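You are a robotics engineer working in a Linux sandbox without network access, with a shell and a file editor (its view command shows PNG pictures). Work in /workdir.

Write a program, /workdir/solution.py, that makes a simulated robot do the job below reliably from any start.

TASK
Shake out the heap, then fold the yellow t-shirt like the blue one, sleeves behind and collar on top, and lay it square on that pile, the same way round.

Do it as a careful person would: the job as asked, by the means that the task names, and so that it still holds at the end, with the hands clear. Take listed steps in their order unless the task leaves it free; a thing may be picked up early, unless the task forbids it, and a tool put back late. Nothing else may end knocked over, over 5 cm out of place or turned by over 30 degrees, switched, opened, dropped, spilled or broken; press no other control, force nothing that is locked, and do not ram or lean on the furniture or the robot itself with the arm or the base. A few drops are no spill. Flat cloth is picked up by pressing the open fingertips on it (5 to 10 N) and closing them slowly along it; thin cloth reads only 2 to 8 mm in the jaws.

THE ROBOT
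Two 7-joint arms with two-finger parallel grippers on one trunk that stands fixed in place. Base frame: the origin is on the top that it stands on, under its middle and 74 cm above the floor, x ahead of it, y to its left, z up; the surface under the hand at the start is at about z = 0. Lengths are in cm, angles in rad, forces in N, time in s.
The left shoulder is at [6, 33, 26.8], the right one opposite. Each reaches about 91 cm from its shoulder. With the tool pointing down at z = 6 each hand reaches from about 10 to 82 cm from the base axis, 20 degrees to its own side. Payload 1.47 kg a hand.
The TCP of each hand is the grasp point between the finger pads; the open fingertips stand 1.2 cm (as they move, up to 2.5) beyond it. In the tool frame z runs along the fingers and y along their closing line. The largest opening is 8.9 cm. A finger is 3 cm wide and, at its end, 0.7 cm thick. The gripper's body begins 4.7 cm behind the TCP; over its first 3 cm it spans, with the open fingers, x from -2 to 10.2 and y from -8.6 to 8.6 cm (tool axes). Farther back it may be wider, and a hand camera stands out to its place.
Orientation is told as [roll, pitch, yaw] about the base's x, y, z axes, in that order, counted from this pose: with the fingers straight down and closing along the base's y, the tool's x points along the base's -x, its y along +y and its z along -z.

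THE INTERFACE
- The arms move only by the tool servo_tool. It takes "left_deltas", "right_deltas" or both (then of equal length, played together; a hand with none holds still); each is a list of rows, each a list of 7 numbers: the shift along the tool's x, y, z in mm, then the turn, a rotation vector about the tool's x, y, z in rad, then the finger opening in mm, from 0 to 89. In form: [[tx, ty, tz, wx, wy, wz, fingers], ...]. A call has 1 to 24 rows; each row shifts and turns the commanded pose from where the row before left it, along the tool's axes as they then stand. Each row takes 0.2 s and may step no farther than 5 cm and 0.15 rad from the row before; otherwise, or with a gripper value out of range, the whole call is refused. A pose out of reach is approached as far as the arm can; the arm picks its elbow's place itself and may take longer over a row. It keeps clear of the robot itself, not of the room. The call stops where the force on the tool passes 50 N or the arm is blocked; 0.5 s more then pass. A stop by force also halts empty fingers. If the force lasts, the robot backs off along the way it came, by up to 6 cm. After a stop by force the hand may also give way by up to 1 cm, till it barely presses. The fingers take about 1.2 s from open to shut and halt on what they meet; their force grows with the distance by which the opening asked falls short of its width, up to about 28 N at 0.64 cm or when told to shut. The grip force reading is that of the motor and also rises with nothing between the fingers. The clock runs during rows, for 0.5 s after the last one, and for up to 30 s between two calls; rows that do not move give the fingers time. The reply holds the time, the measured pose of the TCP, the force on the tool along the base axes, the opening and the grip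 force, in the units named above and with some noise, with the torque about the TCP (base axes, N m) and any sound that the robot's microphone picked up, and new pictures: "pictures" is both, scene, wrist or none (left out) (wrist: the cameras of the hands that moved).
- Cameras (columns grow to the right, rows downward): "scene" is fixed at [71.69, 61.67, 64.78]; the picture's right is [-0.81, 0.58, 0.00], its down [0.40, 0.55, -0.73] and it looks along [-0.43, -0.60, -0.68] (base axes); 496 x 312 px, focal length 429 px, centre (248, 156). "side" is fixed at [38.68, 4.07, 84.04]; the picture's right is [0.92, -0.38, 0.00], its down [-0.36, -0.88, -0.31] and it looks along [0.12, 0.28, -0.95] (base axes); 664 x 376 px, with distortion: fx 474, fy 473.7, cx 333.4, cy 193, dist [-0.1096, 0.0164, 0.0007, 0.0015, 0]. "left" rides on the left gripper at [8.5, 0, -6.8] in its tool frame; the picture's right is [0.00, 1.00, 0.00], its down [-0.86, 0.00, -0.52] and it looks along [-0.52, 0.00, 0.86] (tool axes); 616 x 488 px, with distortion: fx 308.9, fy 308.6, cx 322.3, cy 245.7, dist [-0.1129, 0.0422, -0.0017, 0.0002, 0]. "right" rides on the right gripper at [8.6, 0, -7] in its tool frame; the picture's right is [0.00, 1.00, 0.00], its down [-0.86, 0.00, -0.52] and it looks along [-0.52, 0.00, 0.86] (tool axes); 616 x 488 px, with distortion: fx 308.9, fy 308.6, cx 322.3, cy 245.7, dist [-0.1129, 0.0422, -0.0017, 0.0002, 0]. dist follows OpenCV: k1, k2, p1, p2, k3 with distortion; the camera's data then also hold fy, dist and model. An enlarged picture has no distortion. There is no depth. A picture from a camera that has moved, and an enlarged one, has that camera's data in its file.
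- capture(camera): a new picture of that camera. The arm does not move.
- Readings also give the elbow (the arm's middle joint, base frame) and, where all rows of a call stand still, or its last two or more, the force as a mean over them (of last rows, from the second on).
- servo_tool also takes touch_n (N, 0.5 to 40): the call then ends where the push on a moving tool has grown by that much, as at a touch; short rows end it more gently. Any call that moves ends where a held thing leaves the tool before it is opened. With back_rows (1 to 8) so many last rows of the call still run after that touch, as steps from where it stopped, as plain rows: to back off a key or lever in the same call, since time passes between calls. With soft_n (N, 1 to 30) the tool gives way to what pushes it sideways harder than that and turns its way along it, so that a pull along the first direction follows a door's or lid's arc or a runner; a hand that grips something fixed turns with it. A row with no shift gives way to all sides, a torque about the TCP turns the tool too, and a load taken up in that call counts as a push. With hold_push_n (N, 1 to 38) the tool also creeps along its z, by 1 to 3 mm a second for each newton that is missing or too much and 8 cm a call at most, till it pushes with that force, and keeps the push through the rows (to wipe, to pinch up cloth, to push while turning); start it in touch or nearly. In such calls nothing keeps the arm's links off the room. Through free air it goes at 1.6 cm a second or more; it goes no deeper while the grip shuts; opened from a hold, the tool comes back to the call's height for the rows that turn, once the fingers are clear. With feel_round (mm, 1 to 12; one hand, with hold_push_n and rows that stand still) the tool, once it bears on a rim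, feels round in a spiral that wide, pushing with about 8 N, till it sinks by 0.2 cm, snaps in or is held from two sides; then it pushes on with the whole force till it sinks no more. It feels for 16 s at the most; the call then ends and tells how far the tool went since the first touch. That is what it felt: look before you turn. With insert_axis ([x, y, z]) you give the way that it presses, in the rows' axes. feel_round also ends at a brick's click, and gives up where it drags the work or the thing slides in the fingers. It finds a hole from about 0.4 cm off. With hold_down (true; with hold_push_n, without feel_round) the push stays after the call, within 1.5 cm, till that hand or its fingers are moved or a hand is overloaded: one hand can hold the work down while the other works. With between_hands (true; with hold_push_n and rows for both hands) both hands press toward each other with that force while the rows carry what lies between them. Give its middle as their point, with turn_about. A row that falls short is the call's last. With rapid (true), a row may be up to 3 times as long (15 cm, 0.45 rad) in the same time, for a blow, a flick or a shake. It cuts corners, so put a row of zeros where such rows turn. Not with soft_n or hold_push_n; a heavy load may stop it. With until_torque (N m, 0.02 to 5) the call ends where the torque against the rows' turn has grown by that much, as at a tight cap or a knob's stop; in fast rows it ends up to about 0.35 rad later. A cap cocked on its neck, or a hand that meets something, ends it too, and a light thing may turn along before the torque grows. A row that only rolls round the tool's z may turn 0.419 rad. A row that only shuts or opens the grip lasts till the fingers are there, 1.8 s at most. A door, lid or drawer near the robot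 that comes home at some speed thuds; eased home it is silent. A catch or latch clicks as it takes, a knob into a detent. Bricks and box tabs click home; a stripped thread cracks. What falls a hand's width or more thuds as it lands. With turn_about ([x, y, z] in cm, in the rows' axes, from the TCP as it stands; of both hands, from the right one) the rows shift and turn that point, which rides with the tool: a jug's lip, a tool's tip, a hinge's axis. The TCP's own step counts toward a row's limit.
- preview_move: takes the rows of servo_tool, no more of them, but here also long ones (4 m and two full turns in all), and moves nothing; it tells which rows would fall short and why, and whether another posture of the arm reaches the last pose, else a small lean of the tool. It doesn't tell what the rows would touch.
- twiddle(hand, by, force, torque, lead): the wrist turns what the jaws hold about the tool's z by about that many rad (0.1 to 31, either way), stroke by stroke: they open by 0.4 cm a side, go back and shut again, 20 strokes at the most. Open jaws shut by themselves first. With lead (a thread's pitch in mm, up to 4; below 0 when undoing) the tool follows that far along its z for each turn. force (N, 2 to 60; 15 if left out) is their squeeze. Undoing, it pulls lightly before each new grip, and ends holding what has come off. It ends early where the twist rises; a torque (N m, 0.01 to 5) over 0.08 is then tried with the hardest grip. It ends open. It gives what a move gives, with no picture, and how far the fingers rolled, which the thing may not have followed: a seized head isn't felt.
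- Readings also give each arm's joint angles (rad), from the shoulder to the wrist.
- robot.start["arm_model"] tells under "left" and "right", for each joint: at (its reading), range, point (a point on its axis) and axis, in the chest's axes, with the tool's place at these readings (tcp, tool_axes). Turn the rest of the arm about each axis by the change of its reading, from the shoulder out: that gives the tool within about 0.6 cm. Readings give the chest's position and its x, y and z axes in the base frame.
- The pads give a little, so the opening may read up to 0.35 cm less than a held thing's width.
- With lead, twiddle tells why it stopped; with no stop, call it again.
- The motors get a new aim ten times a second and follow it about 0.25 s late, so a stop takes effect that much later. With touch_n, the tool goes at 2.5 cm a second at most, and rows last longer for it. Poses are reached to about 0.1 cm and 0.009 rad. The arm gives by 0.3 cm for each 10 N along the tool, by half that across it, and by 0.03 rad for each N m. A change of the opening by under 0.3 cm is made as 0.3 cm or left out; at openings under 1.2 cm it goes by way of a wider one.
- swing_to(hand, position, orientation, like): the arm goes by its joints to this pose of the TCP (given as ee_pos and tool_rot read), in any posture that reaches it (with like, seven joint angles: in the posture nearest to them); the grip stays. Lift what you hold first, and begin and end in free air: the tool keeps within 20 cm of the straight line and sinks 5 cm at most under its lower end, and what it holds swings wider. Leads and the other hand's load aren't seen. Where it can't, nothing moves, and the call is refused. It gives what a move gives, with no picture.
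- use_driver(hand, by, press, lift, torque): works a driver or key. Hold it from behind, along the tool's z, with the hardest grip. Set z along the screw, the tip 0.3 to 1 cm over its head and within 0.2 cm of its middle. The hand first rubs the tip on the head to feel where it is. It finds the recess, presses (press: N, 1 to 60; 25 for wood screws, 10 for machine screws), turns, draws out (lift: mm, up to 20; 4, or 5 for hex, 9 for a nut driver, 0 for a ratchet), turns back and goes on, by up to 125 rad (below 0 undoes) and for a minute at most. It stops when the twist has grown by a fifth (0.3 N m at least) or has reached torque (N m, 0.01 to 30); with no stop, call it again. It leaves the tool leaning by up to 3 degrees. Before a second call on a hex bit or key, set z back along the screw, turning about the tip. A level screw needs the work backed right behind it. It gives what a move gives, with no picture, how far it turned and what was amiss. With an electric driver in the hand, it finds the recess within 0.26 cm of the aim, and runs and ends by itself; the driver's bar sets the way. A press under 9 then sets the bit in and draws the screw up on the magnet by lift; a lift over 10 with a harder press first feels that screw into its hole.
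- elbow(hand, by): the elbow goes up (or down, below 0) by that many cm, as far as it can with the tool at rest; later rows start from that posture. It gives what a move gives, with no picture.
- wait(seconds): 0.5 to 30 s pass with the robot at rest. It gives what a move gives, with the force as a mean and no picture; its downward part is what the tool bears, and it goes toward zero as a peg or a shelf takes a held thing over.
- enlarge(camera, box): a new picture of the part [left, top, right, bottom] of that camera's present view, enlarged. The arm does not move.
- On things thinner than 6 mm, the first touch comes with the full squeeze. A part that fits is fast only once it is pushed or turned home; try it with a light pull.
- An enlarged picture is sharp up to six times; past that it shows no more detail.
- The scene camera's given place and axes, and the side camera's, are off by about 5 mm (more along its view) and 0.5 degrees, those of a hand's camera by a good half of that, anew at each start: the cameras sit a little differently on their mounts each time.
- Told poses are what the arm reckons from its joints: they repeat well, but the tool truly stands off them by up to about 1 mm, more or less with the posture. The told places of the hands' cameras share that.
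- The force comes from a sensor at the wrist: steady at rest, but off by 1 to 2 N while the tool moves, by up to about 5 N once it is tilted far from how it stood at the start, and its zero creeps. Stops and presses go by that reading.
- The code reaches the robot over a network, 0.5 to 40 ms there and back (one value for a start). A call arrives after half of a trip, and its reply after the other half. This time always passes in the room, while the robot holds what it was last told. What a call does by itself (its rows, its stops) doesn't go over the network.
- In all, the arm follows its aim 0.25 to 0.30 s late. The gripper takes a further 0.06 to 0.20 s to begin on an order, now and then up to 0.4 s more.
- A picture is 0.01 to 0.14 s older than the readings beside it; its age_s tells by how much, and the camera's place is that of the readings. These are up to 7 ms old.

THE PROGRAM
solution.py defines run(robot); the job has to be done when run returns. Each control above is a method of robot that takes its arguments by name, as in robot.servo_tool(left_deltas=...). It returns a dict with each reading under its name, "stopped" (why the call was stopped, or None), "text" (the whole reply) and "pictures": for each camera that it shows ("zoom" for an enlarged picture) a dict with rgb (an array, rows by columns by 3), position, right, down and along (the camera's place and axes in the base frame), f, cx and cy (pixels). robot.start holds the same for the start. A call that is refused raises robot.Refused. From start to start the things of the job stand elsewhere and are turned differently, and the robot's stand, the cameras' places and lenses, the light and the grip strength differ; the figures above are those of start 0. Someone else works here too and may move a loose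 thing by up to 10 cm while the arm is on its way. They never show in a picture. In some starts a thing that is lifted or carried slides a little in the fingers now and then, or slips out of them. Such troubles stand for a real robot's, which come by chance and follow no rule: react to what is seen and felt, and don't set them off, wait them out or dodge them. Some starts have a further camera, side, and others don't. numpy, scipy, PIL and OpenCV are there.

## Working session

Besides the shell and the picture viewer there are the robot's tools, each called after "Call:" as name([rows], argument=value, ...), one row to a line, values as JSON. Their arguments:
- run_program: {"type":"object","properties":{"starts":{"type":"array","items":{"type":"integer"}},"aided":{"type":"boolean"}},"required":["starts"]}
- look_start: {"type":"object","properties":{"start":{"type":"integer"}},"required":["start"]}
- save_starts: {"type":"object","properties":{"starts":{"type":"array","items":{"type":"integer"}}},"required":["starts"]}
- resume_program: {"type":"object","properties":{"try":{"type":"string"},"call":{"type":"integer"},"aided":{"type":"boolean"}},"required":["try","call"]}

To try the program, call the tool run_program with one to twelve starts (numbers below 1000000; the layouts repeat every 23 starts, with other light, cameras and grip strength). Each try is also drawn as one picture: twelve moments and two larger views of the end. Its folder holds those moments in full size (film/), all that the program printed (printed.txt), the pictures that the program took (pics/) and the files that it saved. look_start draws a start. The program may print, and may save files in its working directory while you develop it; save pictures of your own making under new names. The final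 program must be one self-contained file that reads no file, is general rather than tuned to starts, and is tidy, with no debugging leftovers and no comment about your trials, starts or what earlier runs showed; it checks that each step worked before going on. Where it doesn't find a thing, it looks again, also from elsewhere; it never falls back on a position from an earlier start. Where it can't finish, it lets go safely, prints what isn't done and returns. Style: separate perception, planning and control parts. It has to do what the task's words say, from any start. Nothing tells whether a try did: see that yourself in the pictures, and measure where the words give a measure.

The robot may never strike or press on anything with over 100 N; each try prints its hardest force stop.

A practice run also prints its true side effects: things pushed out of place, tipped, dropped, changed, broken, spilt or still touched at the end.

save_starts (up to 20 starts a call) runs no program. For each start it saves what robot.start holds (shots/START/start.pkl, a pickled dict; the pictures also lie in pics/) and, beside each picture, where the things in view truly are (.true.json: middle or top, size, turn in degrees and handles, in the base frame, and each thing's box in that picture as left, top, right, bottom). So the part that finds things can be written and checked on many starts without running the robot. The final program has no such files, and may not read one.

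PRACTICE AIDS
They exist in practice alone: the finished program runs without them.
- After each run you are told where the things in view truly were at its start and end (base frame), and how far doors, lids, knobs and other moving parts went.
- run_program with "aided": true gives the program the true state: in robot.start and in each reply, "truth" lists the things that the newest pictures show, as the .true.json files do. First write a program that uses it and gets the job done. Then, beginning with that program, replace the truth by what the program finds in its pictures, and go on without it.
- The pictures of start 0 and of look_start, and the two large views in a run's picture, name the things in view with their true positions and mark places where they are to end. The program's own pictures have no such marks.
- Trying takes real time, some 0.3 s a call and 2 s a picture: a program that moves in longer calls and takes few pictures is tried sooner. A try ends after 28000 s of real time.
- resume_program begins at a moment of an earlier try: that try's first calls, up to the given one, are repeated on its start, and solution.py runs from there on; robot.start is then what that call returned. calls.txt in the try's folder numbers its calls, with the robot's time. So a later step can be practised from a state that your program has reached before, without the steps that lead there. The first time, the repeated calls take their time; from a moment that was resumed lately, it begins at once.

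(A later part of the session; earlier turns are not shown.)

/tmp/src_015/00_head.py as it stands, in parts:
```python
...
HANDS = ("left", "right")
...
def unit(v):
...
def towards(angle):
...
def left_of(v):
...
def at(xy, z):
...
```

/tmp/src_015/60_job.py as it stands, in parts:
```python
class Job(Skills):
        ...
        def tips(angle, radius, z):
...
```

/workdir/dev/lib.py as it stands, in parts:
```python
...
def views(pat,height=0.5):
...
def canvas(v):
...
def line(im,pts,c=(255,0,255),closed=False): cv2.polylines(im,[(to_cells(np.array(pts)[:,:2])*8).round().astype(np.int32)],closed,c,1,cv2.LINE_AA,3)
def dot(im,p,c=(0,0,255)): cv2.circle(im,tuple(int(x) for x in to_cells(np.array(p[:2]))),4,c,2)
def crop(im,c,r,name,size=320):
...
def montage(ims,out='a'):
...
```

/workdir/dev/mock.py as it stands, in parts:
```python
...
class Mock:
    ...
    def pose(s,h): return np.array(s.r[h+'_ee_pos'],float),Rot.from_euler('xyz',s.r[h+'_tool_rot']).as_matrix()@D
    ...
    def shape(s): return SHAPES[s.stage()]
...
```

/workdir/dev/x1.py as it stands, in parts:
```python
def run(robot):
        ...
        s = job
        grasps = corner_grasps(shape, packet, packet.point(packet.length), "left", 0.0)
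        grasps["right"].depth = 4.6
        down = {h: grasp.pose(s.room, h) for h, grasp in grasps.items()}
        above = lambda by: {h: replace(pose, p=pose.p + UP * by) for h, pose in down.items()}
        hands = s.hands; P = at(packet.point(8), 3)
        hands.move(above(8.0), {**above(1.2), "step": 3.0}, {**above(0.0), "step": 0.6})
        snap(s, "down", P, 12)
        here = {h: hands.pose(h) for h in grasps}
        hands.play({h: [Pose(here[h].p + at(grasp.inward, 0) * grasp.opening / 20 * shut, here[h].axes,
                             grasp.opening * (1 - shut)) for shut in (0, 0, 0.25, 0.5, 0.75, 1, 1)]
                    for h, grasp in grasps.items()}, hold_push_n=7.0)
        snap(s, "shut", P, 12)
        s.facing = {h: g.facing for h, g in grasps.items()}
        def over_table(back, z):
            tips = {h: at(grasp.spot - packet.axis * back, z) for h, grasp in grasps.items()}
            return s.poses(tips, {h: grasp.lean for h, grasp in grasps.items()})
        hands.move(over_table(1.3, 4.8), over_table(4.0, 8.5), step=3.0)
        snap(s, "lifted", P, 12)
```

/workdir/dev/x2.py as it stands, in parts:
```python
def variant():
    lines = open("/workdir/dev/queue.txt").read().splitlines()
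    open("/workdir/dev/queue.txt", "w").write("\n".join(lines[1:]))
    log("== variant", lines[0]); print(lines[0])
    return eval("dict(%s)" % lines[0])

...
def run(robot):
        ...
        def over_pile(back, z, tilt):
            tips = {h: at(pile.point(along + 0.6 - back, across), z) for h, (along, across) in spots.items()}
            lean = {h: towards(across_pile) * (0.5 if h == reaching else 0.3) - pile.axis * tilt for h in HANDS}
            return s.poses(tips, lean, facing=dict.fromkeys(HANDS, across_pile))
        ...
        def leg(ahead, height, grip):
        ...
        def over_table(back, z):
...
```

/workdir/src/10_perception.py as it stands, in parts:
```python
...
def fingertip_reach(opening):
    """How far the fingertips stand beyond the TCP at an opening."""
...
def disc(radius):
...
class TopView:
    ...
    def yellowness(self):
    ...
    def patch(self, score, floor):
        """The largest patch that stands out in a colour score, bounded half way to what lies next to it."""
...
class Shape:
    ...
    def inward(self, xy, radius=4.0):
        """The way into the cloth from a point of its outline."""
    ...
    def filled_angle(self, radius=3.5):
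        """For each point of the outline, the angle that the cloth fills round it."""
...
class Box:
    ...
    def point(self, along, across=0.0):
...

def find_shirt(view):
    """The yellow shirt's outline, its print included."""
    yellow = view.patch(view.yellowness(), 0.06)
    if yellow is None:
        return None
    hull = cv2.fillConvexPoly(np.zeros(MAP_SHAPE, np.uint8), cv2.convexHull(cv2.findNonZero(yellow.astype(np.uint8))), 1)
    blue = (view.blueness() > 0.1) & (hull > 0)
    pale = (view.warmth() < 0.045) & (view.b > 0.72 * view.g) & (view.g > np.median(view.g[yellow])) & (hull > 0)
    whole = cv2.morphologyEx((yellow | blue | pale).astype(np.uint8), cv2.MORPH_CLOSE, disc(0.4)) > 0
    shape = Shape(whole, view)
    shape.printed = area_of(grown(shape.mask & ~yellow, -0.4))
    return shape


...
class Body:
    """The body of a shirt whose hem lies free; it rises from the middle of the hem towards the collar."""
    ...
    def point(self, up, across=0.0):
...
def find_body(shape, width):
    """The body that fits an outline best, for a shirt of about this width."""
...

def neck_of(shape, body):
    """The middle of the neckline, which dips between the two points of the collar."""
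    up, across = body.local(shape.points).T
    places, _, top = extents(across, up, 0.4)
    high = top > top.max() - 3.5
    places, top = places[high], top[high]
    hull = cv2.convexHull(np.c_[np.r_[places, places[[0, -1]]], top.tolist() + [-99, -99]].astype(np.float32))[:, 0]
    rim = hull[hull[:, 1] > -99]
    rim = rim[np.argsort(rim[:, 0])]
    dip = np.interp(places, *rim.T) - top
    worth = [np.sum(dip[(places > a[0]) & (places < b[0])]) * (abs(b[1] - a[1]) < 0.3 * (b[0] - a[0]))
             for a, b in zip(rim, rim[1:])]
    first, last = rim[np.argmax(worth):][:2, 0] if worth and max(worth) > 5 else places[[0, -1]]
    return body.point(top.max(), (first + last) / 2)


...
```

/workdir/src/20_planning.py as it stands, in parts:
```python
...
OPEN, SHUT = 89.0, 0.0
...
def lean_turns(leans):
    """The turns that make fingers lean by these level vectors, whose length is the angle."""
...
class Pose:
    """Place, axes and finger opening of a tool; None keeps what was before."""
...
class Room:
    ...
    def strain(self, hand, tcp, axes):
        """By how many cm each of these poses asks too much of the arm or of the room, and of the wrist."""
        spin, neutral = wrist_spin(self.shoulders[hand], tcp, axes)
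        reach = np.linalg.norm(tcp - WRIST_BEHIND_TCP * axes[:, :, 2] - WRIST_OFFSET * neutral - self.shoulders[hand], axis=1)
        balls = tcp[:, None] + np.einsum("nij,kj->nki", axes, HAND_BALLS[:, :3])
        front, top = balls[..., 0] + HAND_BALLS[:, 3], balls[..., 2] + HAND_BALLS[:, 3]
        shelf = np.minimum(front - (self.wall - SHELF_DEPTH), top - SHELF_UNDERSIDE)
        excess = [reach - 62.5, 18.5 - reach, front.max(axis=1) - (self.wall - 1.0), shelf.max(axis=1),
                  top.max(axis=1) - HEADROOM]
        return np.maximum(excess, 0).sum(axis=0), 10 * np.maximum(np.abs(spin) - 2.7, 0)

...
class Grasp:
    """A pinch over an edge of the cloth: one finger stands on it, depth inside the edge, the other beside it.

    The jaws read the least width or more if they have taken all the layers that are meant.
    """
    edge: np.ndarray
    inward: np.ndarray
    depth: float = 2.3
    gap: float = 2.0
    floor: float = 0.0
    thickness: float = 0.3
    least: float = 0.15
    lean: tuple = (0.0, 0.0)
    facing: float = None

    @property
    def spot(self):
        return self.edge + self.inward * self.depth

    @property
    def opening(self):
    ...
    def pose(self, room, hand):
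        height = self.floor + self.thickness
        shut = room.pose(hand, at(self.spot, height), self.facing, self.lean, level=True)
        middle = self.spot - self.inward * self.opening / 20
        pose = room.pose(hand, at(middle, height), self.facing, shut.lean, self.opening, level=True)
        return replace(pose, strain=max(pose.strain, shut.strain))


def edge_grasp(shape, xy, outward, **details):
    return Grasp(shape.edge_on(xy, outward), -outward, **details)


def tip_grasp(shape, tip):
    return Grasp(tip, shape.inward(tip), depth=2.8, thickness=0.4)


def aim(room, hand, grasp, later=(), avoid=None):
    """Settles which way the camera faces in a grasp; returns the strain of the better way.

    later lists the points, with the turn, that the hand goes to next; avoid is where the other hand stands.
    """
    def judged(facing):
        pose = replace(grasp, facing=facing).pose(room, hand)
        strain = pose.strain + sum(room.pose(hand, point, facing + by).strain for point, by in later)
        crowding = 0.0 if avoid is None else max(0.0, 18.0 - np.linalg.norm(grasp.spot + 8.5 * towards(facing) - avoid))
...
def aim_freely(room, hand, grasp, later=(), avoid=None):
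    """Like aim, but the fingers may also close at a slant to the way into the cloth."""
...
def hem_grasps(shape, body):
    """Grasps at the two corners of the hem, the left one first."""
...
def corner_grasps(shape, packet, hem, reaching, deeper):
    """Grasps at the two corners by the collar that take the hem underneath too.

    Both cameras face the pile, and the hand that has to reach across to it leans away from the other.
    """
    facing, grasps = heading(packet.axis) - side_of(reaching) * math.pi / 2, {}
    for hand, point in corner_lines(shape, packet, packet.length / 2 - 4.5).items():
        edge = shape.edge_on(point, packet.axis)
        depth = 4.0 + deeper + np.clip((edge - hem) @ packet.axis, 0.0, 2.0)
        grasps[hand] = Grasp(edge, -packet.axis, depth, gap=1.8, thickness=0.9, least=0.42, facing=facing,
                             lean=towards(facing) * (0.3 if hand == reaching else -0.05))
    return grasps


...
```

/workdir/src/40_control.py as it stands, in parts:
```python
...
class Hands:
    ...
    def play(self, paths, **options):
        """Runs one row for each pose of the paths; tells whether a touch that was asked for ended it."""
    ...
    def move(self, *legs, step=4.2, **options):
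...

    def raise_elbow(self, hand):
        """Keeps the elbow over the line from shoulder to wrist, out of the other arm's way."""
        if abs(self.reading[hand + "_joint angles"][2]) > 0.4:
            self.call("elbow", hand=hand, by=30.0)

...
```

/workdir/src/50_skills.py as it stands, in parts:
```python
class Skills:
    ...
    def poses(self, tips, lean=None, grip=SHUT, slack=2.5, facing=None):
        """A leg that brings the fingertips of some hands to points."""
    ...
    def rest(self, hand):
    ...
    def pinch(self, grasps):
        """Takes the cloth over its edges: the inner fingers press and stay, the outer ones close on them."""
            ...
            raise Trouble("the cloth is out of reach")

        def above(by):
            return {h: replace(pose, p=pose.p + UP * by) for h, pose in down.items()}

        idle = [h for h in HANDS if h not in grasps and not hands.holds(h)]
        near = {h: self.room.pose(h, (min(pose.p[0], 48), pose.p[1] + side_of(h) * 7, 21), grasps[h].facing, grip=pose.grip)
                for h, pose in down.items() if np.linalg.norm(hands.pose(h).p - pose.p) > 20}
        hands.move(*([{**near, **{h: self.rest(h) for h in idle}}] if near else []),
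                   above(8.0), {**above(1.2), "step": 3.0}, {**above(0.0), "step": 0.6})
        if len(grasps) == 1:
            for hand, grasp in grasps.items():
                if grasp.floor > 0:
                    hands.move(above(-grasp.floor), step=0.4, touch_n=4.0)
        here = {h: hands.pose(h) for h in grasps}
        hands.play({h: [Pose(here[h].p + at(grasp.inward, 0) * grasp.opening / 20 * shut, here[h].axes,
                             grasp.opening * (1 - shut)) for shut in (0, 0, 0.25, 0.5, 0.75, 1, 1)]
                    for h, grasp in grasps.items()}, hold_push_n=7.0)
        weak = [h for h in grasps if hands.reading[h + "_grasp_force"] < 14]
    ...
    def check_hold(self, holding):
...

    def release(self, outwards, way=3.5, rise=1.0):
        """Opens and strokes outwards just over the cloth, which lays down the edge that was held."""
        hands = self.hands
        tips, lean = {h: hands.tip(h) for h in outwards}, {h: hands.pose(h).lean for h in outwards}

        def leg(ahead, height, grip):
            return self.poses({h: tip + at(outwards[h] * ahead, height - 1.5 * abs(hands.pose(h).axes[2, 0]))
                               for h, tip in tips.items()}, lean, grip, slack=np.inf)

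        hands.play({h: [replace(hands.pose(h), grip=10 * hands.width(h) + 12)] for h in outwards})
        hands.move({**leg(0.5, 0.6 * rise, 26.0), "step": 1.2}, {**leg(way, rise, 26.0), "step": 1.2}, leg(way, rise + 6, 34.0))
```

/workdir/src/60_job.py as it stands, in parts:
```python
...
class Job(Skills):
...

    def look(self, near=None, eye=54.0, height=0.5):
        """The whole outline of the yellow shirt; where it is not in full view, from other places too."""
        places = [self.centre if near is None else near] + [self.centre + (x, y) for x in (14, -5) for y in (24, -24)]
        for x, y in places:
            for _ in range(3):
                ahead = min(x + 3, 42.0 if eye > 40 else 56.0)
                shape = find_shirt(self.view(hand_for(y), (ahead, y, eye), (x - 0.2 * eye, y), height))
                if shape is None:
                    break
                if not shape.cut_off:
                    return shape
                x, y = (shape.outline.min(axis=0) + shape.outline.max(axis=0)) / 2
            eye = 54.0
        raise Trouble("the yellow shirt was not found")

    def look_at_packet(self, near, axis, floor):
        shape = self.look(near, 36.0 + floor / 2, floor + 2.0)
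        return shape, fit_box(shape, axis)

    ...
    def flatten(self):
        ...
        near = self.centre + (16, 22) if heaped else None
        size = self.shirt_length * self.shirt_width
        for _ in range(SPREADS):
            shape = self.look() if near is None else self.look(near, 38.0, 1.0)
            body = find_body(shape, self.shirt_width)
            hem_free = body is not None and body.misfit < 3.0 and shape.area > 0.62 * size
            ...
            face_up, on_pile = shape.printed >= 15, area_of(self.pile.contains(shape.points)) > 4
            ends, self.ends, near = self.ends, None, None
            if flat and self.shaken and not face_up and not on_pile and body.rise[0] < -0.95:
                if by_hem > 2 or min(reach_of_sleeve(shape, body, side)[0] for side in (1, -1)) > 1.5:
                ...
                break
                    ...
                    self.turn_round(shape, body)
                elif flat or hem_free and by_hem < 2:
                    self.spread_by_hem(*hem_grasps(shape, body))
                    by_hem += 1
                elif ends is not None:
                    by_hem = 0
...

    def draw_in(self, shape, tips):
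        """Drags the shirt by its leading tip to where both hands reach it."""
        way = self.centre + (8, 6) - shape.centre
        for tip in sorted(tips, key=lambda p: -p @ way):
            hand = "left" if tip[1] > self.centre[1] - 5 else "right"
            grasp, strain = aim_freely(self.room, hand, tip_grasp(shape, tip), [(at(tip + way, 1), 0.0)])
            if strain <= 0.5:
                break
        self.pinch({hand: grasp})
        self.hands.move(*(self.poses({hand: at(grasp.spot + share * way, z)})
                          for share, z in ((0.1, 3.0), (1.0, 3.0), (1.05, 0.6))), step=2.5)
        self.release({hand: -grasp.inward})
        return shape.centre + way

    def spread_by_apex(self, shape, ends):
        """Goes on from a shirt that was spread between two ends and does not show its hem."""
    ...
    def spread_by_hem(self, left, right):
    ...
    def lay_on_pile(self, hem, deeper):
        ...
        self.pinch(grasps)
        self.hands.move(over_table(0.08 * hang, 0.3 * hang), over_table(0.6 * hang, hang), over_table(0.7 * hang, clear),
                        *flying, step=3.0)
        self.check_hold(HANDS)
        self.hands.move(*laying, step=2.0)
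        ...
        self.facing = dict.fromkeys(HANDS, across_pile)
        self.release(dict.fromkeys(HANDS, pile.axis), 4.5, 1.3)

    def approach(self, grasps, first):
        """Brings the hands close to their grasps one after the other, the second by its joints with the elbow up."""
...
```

View /workdir/view/a.png

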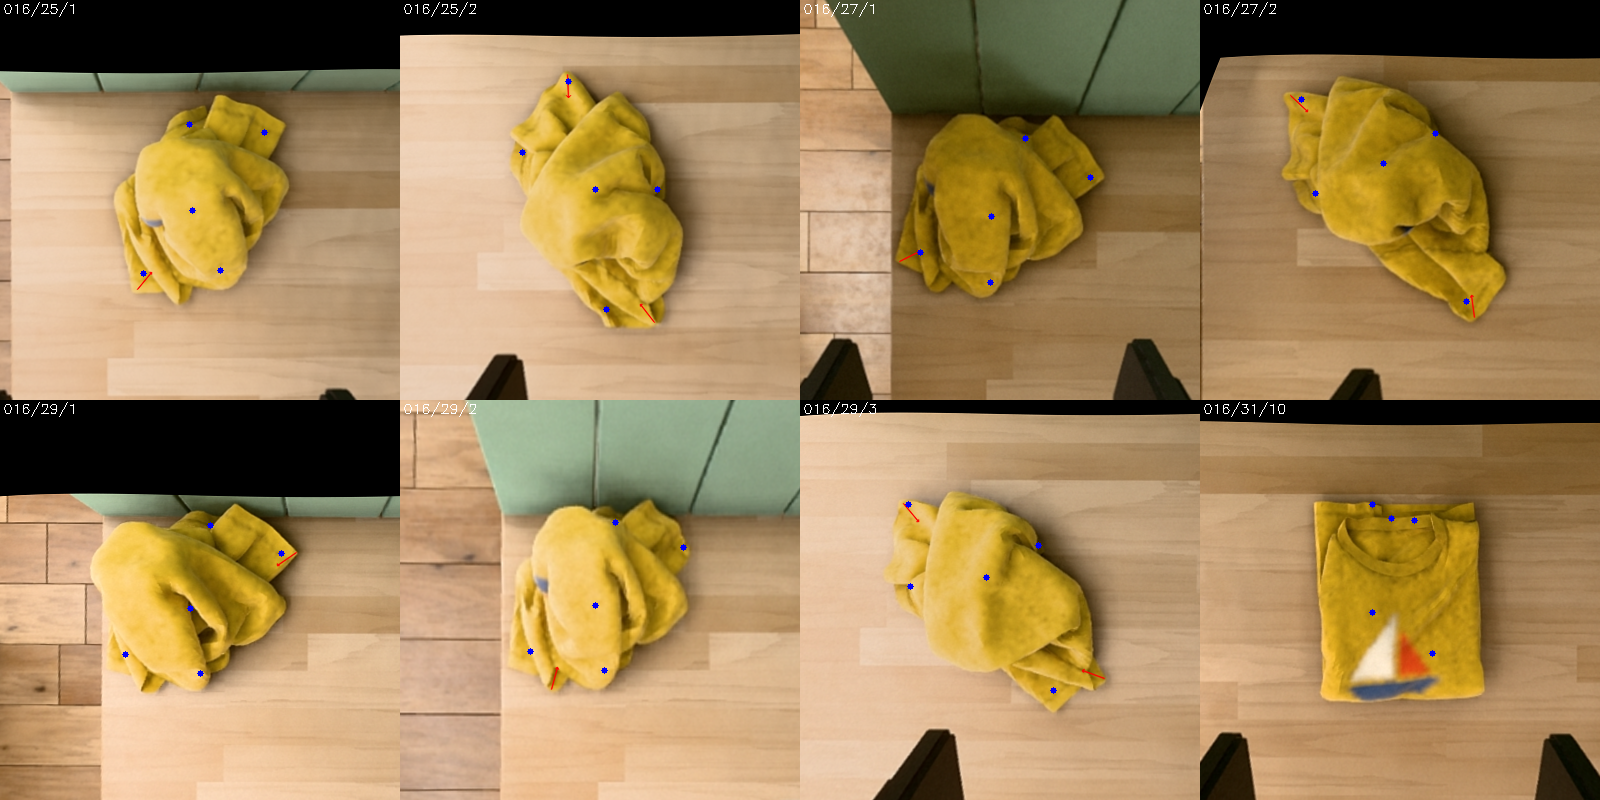

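```bash
cd /workdir && cat > /tmp/pr.py <<'EOF'
import sys; sys.path.insert(0,'/workdir/dev')
from lib import *
ims=[]
for name,v,truth in list(views('016_start31/v10_look',2.0))+list(views('016_start31/v06_look',0.5))+list(views('016_start25/v04_look',0.5))+list(views('016_start27/v04_look',0.5)):
    s=find_shirt(v); y=v.patch(v.yellowness(),0.06)
    im=canvas(v); line(im,s.outline,closed=True); r=14 if 'v10' in name or '10_' in name else 28
    ims.append(crop(im,s.centre,r,name+f' {s.printed:.0f}',400))
    sc=np.clip(v.yellowness()*1000+60,0,255).astype(np.uint8); im=np.dstack([sc,sc,np.where(y,255,sc).astype(np.uint8)])
    ims.append(crop(im,s.centre,r,name,400))
montage(ims)
EOF
python3 /tmp/pr.py; grep -h "== look" runs/01[56]_start*/log.txt | awk '{print int($9)}' | sort -n | uniq -c | tr '\n' ';'
```

```text
    151 0;      6 1;      1 2;      4 3;      1 4;      4 6;      3 7;      2 9;      1 10;      2 12;      1 13;      2 14;      2 15;      1 16;      1 19;      2 20;      3 22;      1 36;      4 37;      9 38;      3 39;     10 40;      9 41;      9 42;      8 43;      5 44;      4 45;      3 46;      1 47;      1 48;      1 49;      1 54;
```

View /workdir/view/a.png

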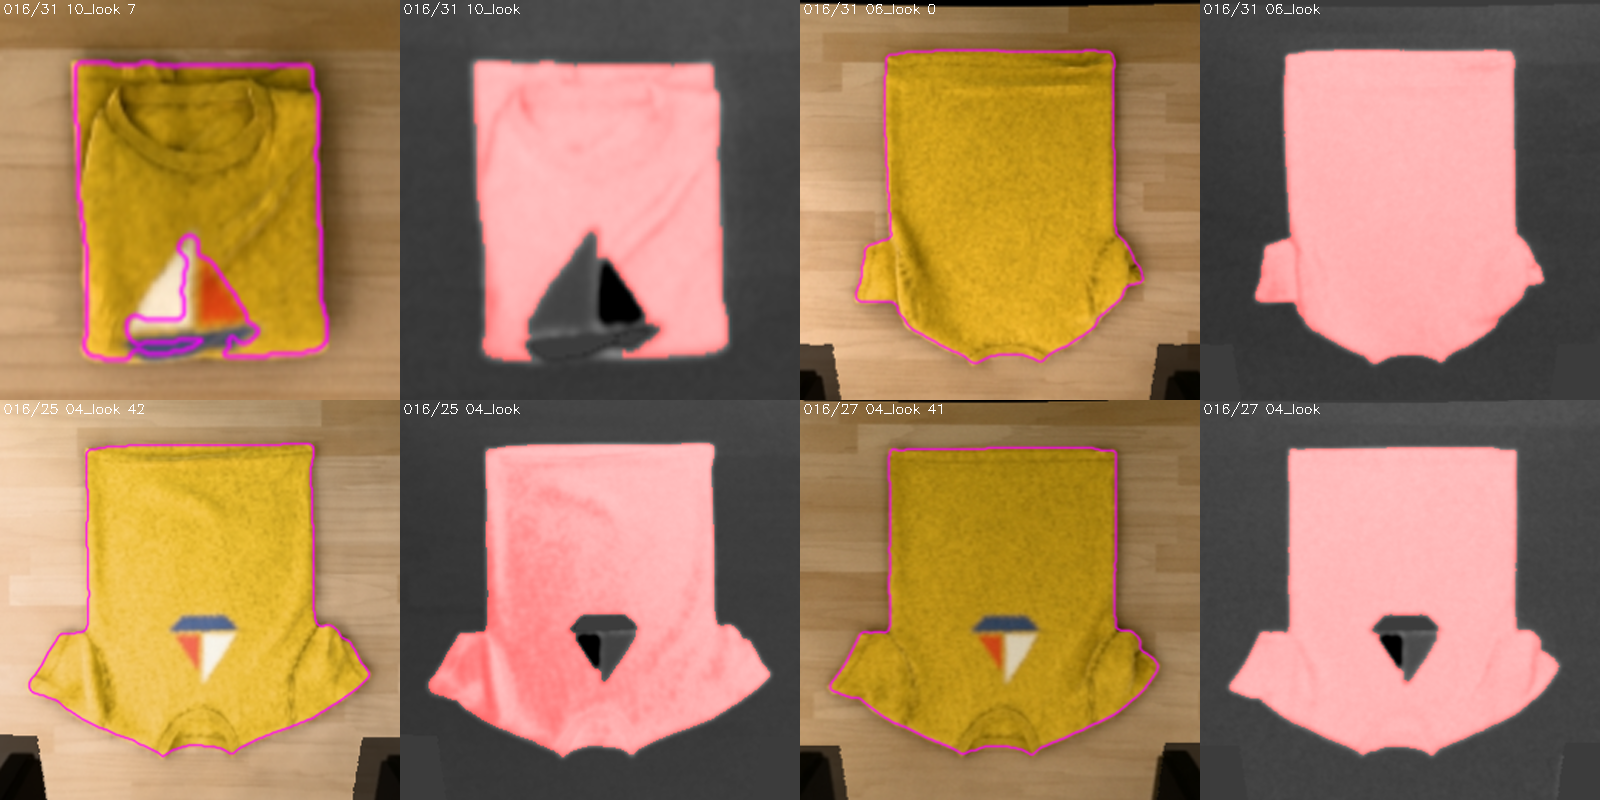

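```bash
cd /workdir && python3 dev/zoom.py 266 31 $(for i in 5 6 7 8 9 10 11 12 13; do echo 016/25/$i; done) $(for i in 9 10 11 12 13 14 15 16 17; do echo 016/24/$i; done) 016/27/7 016/27/8 016/27/9 016/29/6 016/29/7 016/29/8; grep "== look" runs/016_start25/log.txt | cut -c1-120; grep -A1 "== spread_by_apex" runs/016_start2[45]/log.txt | grep -c tips
```

```text
== look 1 top 11.1 area 291.0 print 0.32 w 22.31 l 15.13 m 7.61 rise [-0.41, -0.91] hem [62.2, 23.86]
== look 2 top 9.1 area 344.16 print 0.0 w 24.87 l 14.77 m 8.17 rise [0.46, -0.89] hem [44.19, 19.4]
== look 3 top 3.1 area 922.68 print 3.28 w 31.4 l 26.77 m 2.41 rise [1.0, 0.02] hem [30.95, -3.45]
== look 4 top 2.2 area 1448.28 print 42.16 w 31.41 l 42.7 m 0.39 rise [-1.0, -0.02] hem [59.6, 0.48]
== look 5 top 4.9 area 593.84 print 1.44 w 31.83 l 17.77 m 4.83 rise [0.03, -1.0] hem [36.14, 8.31]
== look 6 top 3.6 area 516.36 print 3.04 w 17.02 l 43.35 m 9.58 rise [0.4, 0.92] hem [47.99, -18.04]
== look 7 top 3.0 area 807.96 print 1.96 w 31.31 l 27.72 m 2.59 rise [0.92, 0.39] hem [37.59, -11.0]
== look 8 top 2.7 area 997.12 print 0.0 w 29.41 l 36.38 m 10.57 rise [-0.01, -1.0] hem [44.58, 10.84]
== look 9 top 2.5 area 976.76 print 0.0 w 26.31 l 42.95 m 4.47 rise [0.31, -0.95] hem [43.53, 17.78]
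== look 10 top 2.6 area 1007.48 print 0.0 w 24.33 l 41.89 m 3.74 rise [0.15, -0.99] hem [45.42, 19.14]
== look 11 top 3.2 area 822.76 print 0.0 w 34.6 l 23.79 m 7.25 rise [-1.0, -0.01] hem [58.2, -0.27]
== look 12 top 3.1 area 954.4 print 0.0 w 26.08 l 42.16 m 4.55 rise [0.38, -0.93] hem [42.49, 15.87]
6Traceback (most recent call last):
  File "/workdir/dev/zoom.py", line 10, in <module>
    d=glob.glob(f'/workdir/runs/{run}_start{st}')[0]; f=glob.glob(f'{d}/v{int(k):02d}_*.pkl')[0]
                                                        ~~~~~~~~~~~~~~~~~~~~~~~~~~~~~~~~~~~~~^^^
IndexError: list index out of range
```

View /workdir/view/a.png

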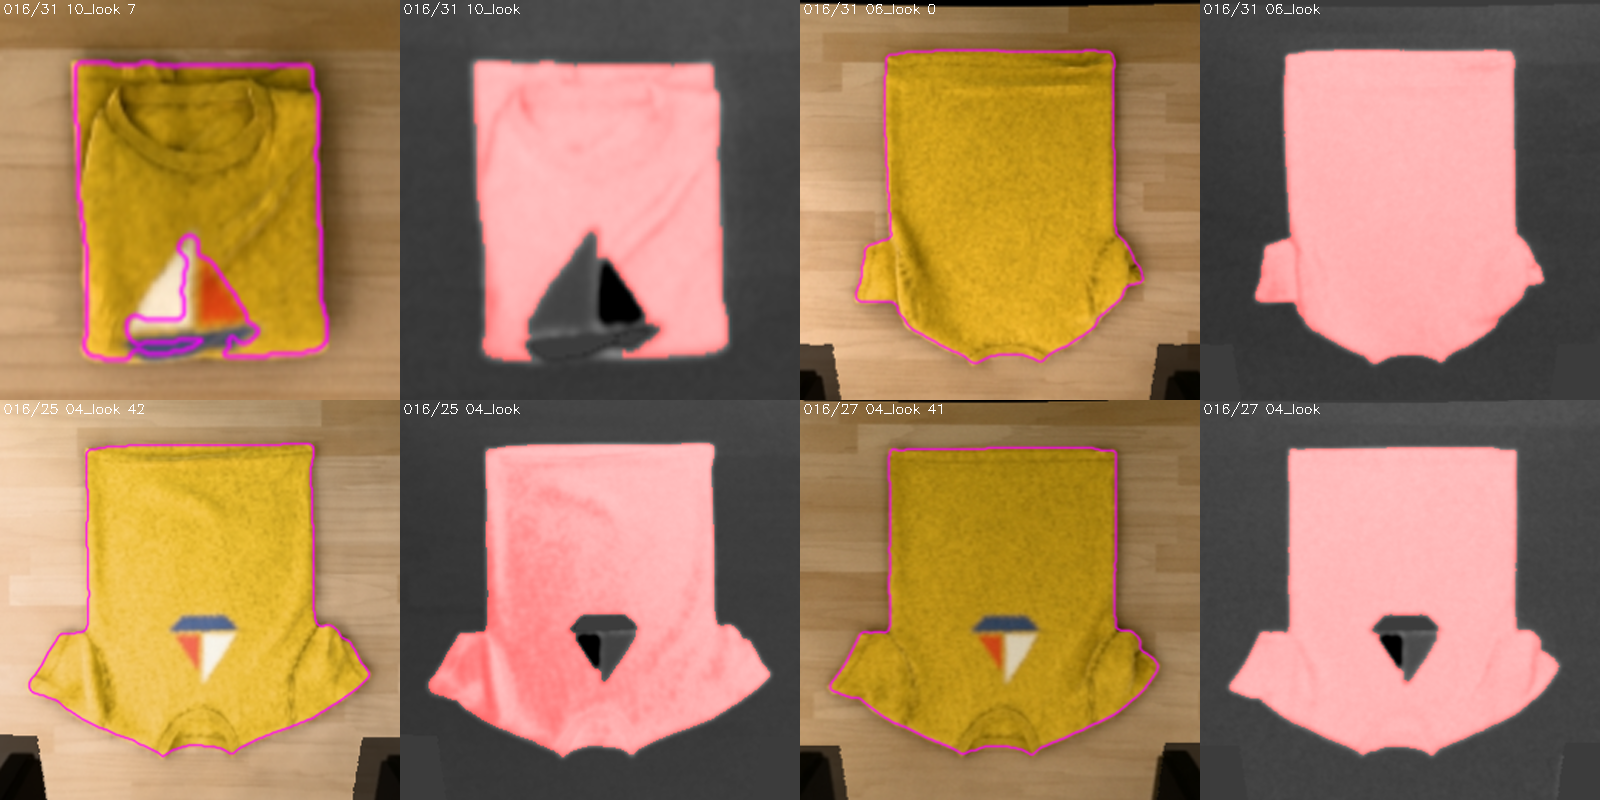

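```bash
cd /workdir && python3 dev/zoom.py 266 31 $(for i in 5 6 7 8 9 10 11 12; do echo 016/25/$i; done) $(for i in 9 10 11 12 13 14 15 16 17 18; do echo 016/24/$i; done) 016/27/7 016/27/8 016/27/9 016/29/6 016/29/7 016/29/8; python3 dev/brief.py 016 24 | grep let_go | cut -c1-420
```

```text
    !the folded shirt is not right: something sticks out, its collar is not let_go v9 fetch tail v10 apex tips STOP#117 !stopped in row 22 (left hand): the force on the tool passed its limit  let_go v11 tail v12 apex tail v13 apex tail v14 apex tips v15 hem v16 turn_round v17 hem v18 sleeves side 1 v19 side -1 v20 in_half v21 lay v22 
    !the folded shirt is not right: it does not lie square on the pile let_go
```

View /workdir/view/a.png

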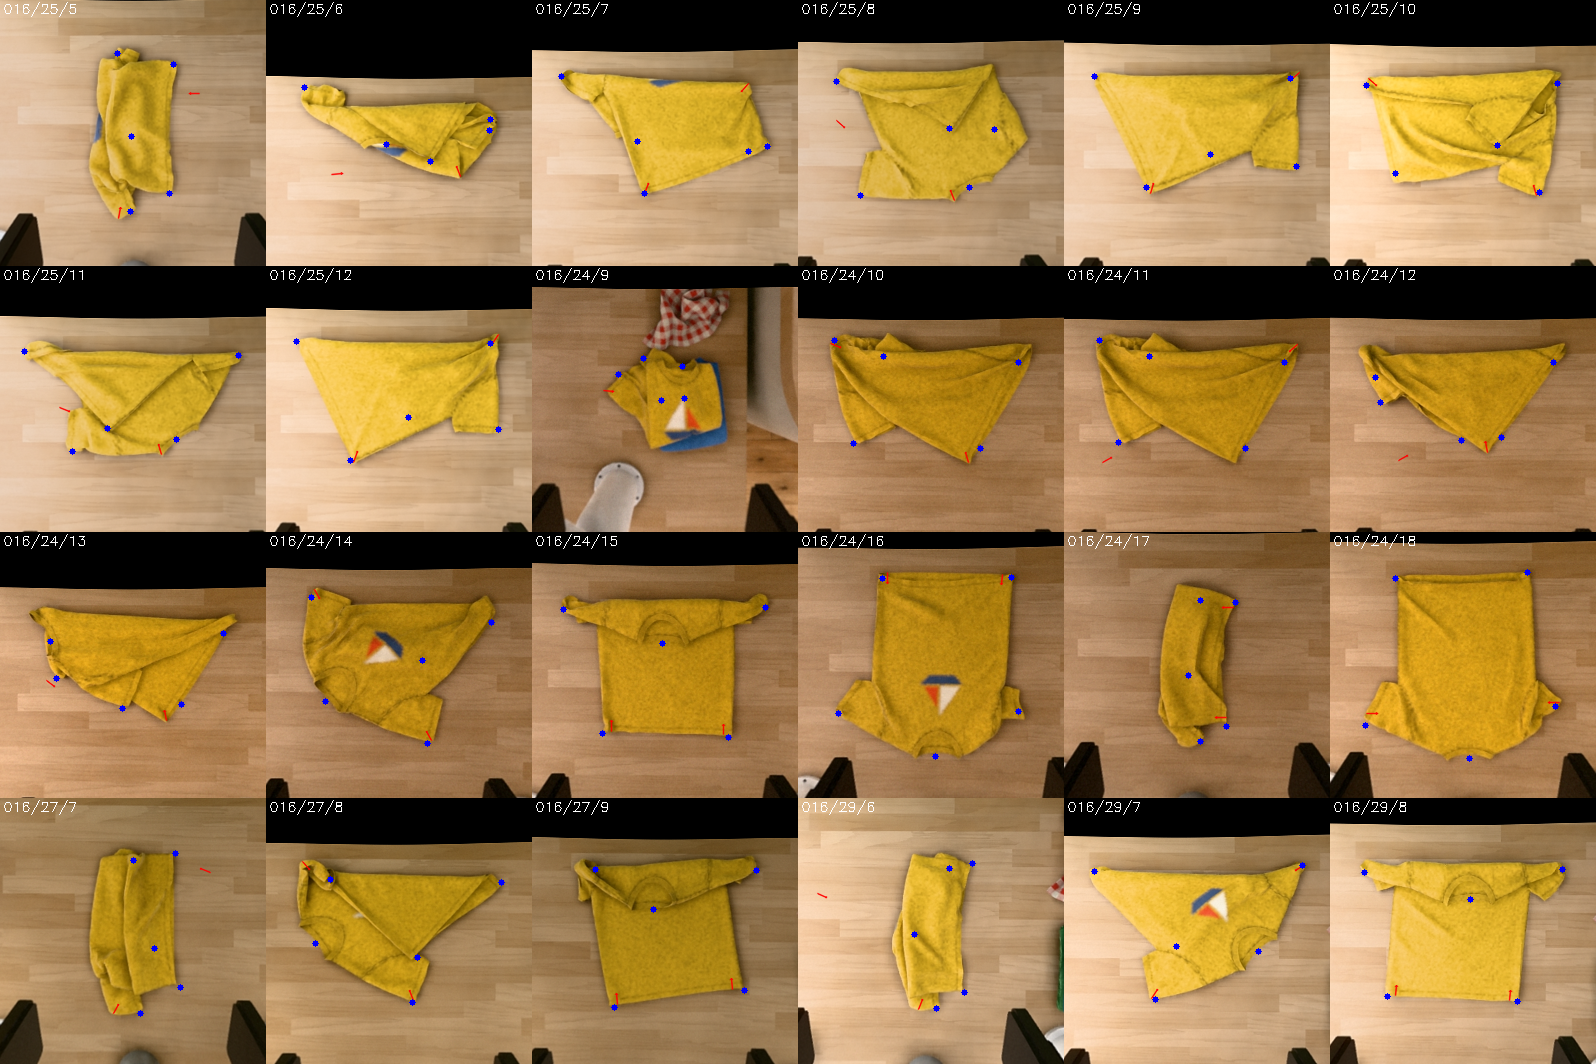

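```bash
cd /workdir && rm -rf /tmp/src_016 && cp -r src /tmp/src_016 && python3 - <<'EOF'
def sub(f,a,b):
    s=open(f).read(); assert s.count(a)==1,(f,a,s.count(a)); open(f,'w').write(s.replace(a,b))
P,L,C,K,J=('src/%s.py'%n for n in('10_perception','20_planning','40_control','50_skills','60_job'))
sub(P,'''def find_shirt(view):
    """The yellow shirt's outline, its print included."""''','''def find_shirt(view, bridge=0.4):
    """The yellow shirt's outline, its print included and its bays bridged up to a radius."""''')
sub(P,'cv2.MORPH_CLOSE, disc(0.4))','cv2.MORPH_CLOSE, disc(bridge))')
sub(P,'''def neck_of(shape, body):''','''def find_hem(shape, width):
    """A straight edge between two corners that is as long as the hem, as a body whose rest is unknown."""
    outline, filled = shape.outline, shape.filled_angle()
    corners = np.flatnonzero((filled == ndimage.minimum_filter1d(filled, 31, mode="wrap")) & (filled < 2.1))
    found = []
    for first, last in zip(corners, np.roll(corners, -1)):
        chord, middle = outline[last] - outline[first], (outline[last] + outline[first]) / 2
        span, rise = np.linalg.norm(chord), unit(left_of(chord))
        bend = np.abs((np.roll(outline, -first, axis=0)[:(last - first) % len(outline) + 1] - middle) @ rise).max()
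        if bend < 1.5 and abs(span - width) < 0.1 * width:
            found.append(Body(middle, rise * np.sign((shape.centre - middle) @ rise), span, 0.0, bend))
    return min(found, key=lambda body: body.misfit, default=None)


def neck_of(shape, body):''')

sub(L,'front.max(axis=1) - (self.wall - 1.0)','front.max(axis=1) - (self.wall - 1.7)')
sub(L,'''    The jaws read the least width or more if they have taken all the layers that are meant.
    """''','''    On thick cloth the hand tilts so that the outer finger runs lower, by the scoop, and takes the lowest layer too.
    The jaws read the least width or more if they have taken all the layers that are meant.
    """''')
sub(L,'''    least: float = 0.15
''','''    scoop: float = 0.0
    least: float = 0.15
''')
sub(L,'''        pose = room.pose(hand, at(middle, height), self.facing, shut.lean, self.opening, level=True)
        return replace(pose, strain=max(pose.strain, shut.strain))
''','''        pose = room.pose(hand, at(middle, height), self.facing, shut.lean, self.opening, level=True)
        last = self.pivoted(pose, SHUT, self.tilt(SHUT))
        strain = max(pose.strain, shut.strain, float(room.strain(hand, last.p[None], last.axes[None])[0][0]))
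        return replace(self.pivoted(pose, self.opening, self.tilt(self.opening)), strain=strain)

    def tilt(self, grip):
        return min(0.25, self.scoop / (grip / 10 + 0.35))

    def pivoted(self, pose, grip, by):
        """The pose, at another opening and tilted further, that keeps the inner fingertip in its place."""
        inner = np.sign(pose.axes[:2, 1] @ self.inward)
        tip = pose.p + pose.axes @ (0.0, inner * pose.grip / 20, fingertip_reach(pose.grip))
        axes = lean_turns(self.inward[None] * by)[0] @ pose.axes
        return Pose(tip - axes @ (0.0, inner * grip / 20, fingertip_reach(grip)), axes, grip)

    def closing(self, start):
        """The poses in which the outer finger closes on the inner one."""
        return [self.pivoted(start, grip, self.tilt(grip) - self.tilt(self.opening))
                for grip in self.opening * np.array([1, 1, 0.75, 0.5, 0.25, 0, 0])]
''')
sub(L,'gap=1.8, thickness=0.9, least=0.42, facing=facing,\n                             lean=','gap=1.8, thickness=0.9, scoop=0.75, least=0.42, facing=facing,\n                             lean=')

sub(K,'''        hands.move(*([{**near, **{h: self.rest(h) for h in idle}}] if near else []),
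                   above(8.0), {**above(1.2), "step": 3.0}, {**above(0.0), "step": 0.6})
''','''        hands.move(*([{**near, **{h: self.rest(h) for h in idle}}] if near else []), above(8.0))
        for hand in grasps:
            hands.raise_elbow(hand, 0.55)
        hands.move({**above(1.2), "step": 3.0}, {**above(0.0), "step": 0.6})
''')
sub(K,'''        here = {h: hands.pose(h) for h in grasps}
        hands.play({h: [Pose(here[h].p + at(grasp.inward, 0) * grasp.opening / 20 * shut, here[h].axes,
                             grasp.opening * (1 - shut)) for shut in (0, 0, 0.25, 0.5, 0.75, 1, 1)]
                    for h, grasp in grasps.items()}, hold_push_n=7.0)
''','''        hands.play({h: grasp.closing(hands.pose(h)) for h, grasp in grasps.items()}, hold_push_n=7.0)
''')
sub(C,'''    def raise_elbow(self, hand):''','''    def raise_elbow(self, hand, tolerance=0.4):''')
sub(C,'''[2]) > 0.4:''','''[2]) > tolerance:''')
sub(K,'''    def release(self, outwards, way=3.5, rise=1.0):''','''    def release(self, outwards, way=3.5, rise=1.0, opening=26.0):''')
sub(K,'''        hands.move({**leg(0.5, 0.6 * rise, 26.0), "step": 1.2}, {**leg(way, rise, 26.0), "step": 1.2}, leg(way, rise + 6, 34.0))''',
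'''        hands.move({**leg(0.5, 0.6 * rise, opening), "step": 1.2}, {**leg(way, rise, opening), "step": 1.2},
                   leg(way, rise + 6, max(opening, 34.0)))''')

sub(J,'def look(self, near=None, eye=54.0, height=0.5):','def look(self, near=None, eye=54.0, height=0.5, bridge=0.4):')
sub(J,'(x - 0.2 * eye, y), height))','(x - 0.2 * eye, y), height), bridge)')
sub(J,'self.look(near, 36.0 + floor / 2, floor + 2.0)','self.look(near, 36.0 + floor / 2, floor + 2.0, bridge=3.5)')
sub(J,'''            ends, self.ends, near = self.ends, None, None
''','''            hem = None if heaped or by_hem else find_hem(shape, self.shirt_width)
            ends, self.ends, near = self.ends, None, None
''')
sub(J,'''                elif flat or hem_free and by_hem < 2:
                    self.spread_by_hem(*hem_grasps(shape, body))
                    by_hem += 1
''','''                elif flat or hem_free and by_hem < 2 or hem is not None:
                    by_hem += 1
                    self.spread_by_hem(*hem_grasps(shape, body if hem_free else hem))
''')
s=open(J).read(); a=s.index('    def draw_in('); b=s.index('    def spread_by_apex(')
s=s[:a]+'''    def draw_in(self, shape, tips):
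        """Drags the shirt by one tip to where both hands reach it, in a bow that keeps that tip on its own side."""
        for hand, side in (("left", 1), ("right", -1), ("left", -1), ("right", 1)):
            bow = [self.centre + (x, side * y) for x, y in ((10, 2), (-2, 6), (-6, 22))]
            grasp, strain = aim_freely(self.room, hand, tip_grasp(shape, tips[side < 0]), [(at(p, 3), 0.0) for p in bow])
            if strain <= 0.5:
                break
        self.pinch({hand: grasp})
        way = [at(p, 3.0) for p in (grasp.spot + 0.1 * (bow[0] - grasp.spot), *bow)] + [at(bow[-1] + (0, side), 0.6)]
        self.hands.move(*(self.poses({hand: point}) for point in way), step=2.5)
        self.check_hold([hand])
        self.release({hand: towards(side * 2.2)})
        return self.centre + (6, side * 14)

'''+s[b:]
open(J,'w').write(s)
sub(J,'along + 0.6 - back','along + 1.0 - back')
sub(J,'(0.5 if h == reaching else 0.3)','(0.65 if h == reaching else 0.3)')
sub(J,'''        self.hands.move(over_table(0.08 * hang, 0.3 * hang), over_table(0.6 * hang, hang), over_table(0.7 * hang, clear),
                        *flying, step=3.0)
''','''        self.hands.move(over_table(0.08 * hang, 0.3 * hang), over_table(0.3 * hang, 0.6 * hang), step=3.0)
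        self.check_lift(grasps)
        self.hands.move(over_table(0.6 * hang, hang), over_table(0.7 * hang, clear), *flying, step=3.0)
''')
sub(J,'''    def approach(self''','''    def check_lift(self, grasps):
        self.check_hold(HANDS)

    def approach(self''')
sub(J,'self.release(dict.fromkeys(HANDS, pile.axis), 4.5, 1.3)','self.release(dict.fromkeys(HANDS, pile.axis), 1.0, 1.6, 40.0)')
EOF
cat > /tmp/hem.py <<'EOF'
import sys; sys.path.insert(0,'/workdir/dev')
from lib import *
ims=[]
for name,v,truth in list(views('01[2-6]_start*/v*_look',0.5)):
    if truth is None or truth['top_z']>6 or not 0.4<truth['lies_open']<0.8: continue
    s=find_shirt(v)
    if s is None or s.area<480: continue
    b=find_body(s,31.7)
    if b is not None and b.misfit<3 and s.area>0.62*31.7*42.3: continue
    if b is not None and b.length>39 and abs(b.rise[0])>0.95: continue
    h=find_hem(s,31.7); im=canvas(v)
    if h: 
        line(im,[h.point(0,-h.width/2),h.point(0,h.width/2)],(0,0,255))
        for g in hem_grasps(s,h): dot(im,g.spot)
    for c in truth['own_corners'][:2]: dot(im,c,(255,0,0))
    ims.append(crop(im,s.centre,30,name[:9],200))
print(len(ims)); montage(ims[:48])
EOF
python3 /tmp/hem.py; python3 /tmp/heap.py | awk '$0~/ [0-9.]*[1-9][0-9.]* -?[0-9.]+ (draw)?$/' | cut -c1-90
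```

```text
60
015/15 15 71.2 -0.73 [52.  26.6] 0.0 0.7 [66.8  7.5] 0.7 0.7 
016/25 2 71.6 -0.92 [49.4 24. ] 0.0 0.9 [67.6  8.2] 1.2 0.7 draw
016/27 4 76.8 -0.69 [60.2 42.8] 0.0 0.4 [76.2 24.1] 10.7 0.8 draw
016/29 6 71.4 -0.63 [54.8 47. ] 0.0 0.6 [67.2 26.8] 2.0 0.6 draw
```

View /workdir/view/a.png

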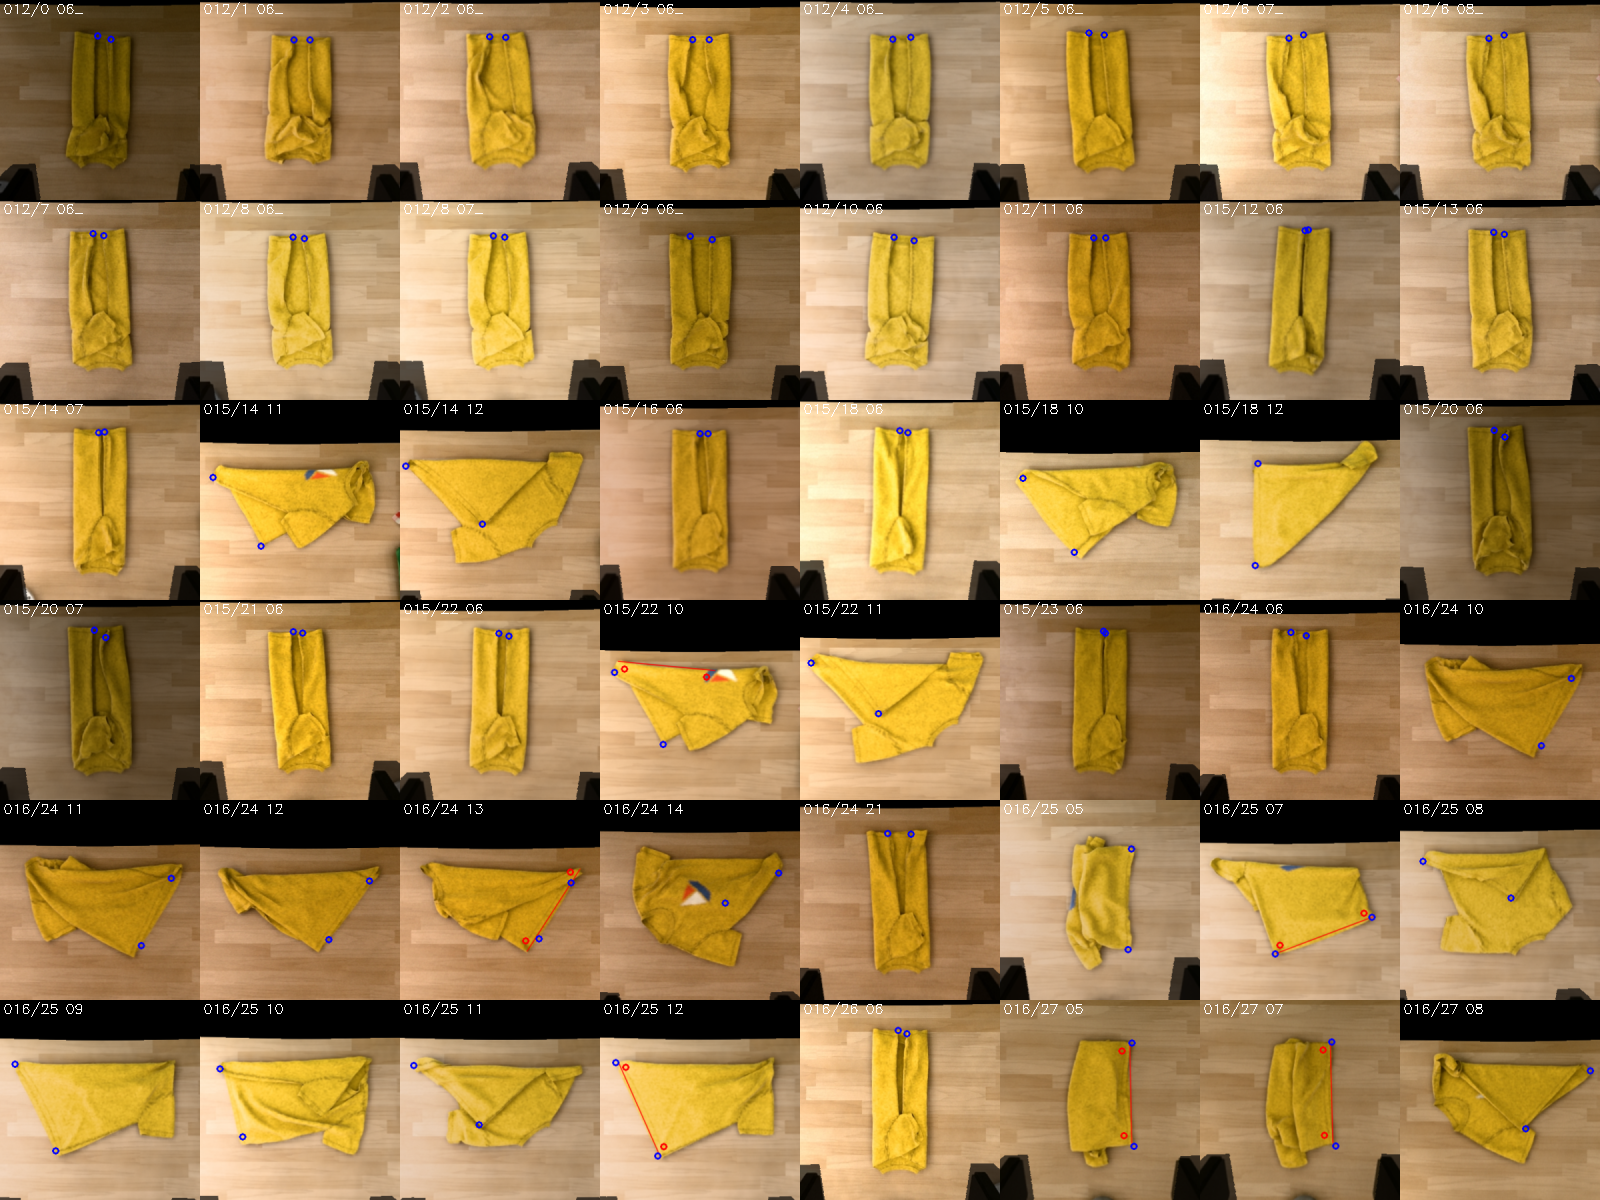

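```bash
cd /workdir && cat > /tmp/hem2.py <<'EOF'
import sys; sys.path.insert(0,'/workdir/dev')
from lib import *
for pat in ('016_start24/v10_look','016_start24/v12_look','016_start25/v09_look','015_start18/v12_look','015_start18/v10_look','015_start14/v11_look','016_start25/v05_look','016_start25/v10_look'):
  for name,v,truth in views(pat,0.5):
    s=find_shirt(v); outline, filled = s.outline, s.filled_angle()
    corners = np.flatnonzero((filled == ndimage.minimum_filter1d(filled, 31, mode="wrap")) & (filled < 2.1)); out=[]
    for first, last in zip(corners, np.roll(corners, -1)):
        chord, middle = outline[last] - outline[first], (outline[last] + outline[first]) / 2
        span, rise = np.linalg.norm(chord), unit(left_of(chord))
        bend = np.abs((np.roll(outline, -first, axis=0)[:(last - first) % len(outline) + 1] - middle) @ rise).max()
        out.append('%.1f/%.1f(%.1f)'%(span,bend,filled[first]))
    print(name,*out)
EOF
python3 /tmp/hem2.py
```

```text
016/24 10_look 26.7/5.4(2.1) 31.0/1.8(1.9) 46.5/23.5(1.8)
016/24 12_look 14.1/1.2(1.9) 26.4/3.3(2.1) 30.9/1.5(1.9) 47.3/2.0(1.6)
016/25 09_look 30.3/1.7(2.0) 34.6/5.8(2.0) 22.7/0.5(2.0) 46.7/0.8(1.6)
015/18 12_look 50.1/20.0(2.0) 50.1/6.4(1.8)
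015/18 10_look 0.0/0.0(1.9)
015/14 11_look 3.1/2.6(1.4) 26.5/24.2(1.9) 32.6/3.2(1.8) 18.3/2.0(2.0) 13.6/0.9(1.9)
016/25 05_look 13.9/4.1(2.0) 13.9/35.0(2.0)
016/25 10_look 44.9/28.2(1.9) 44.9/0.9(1.7)
```

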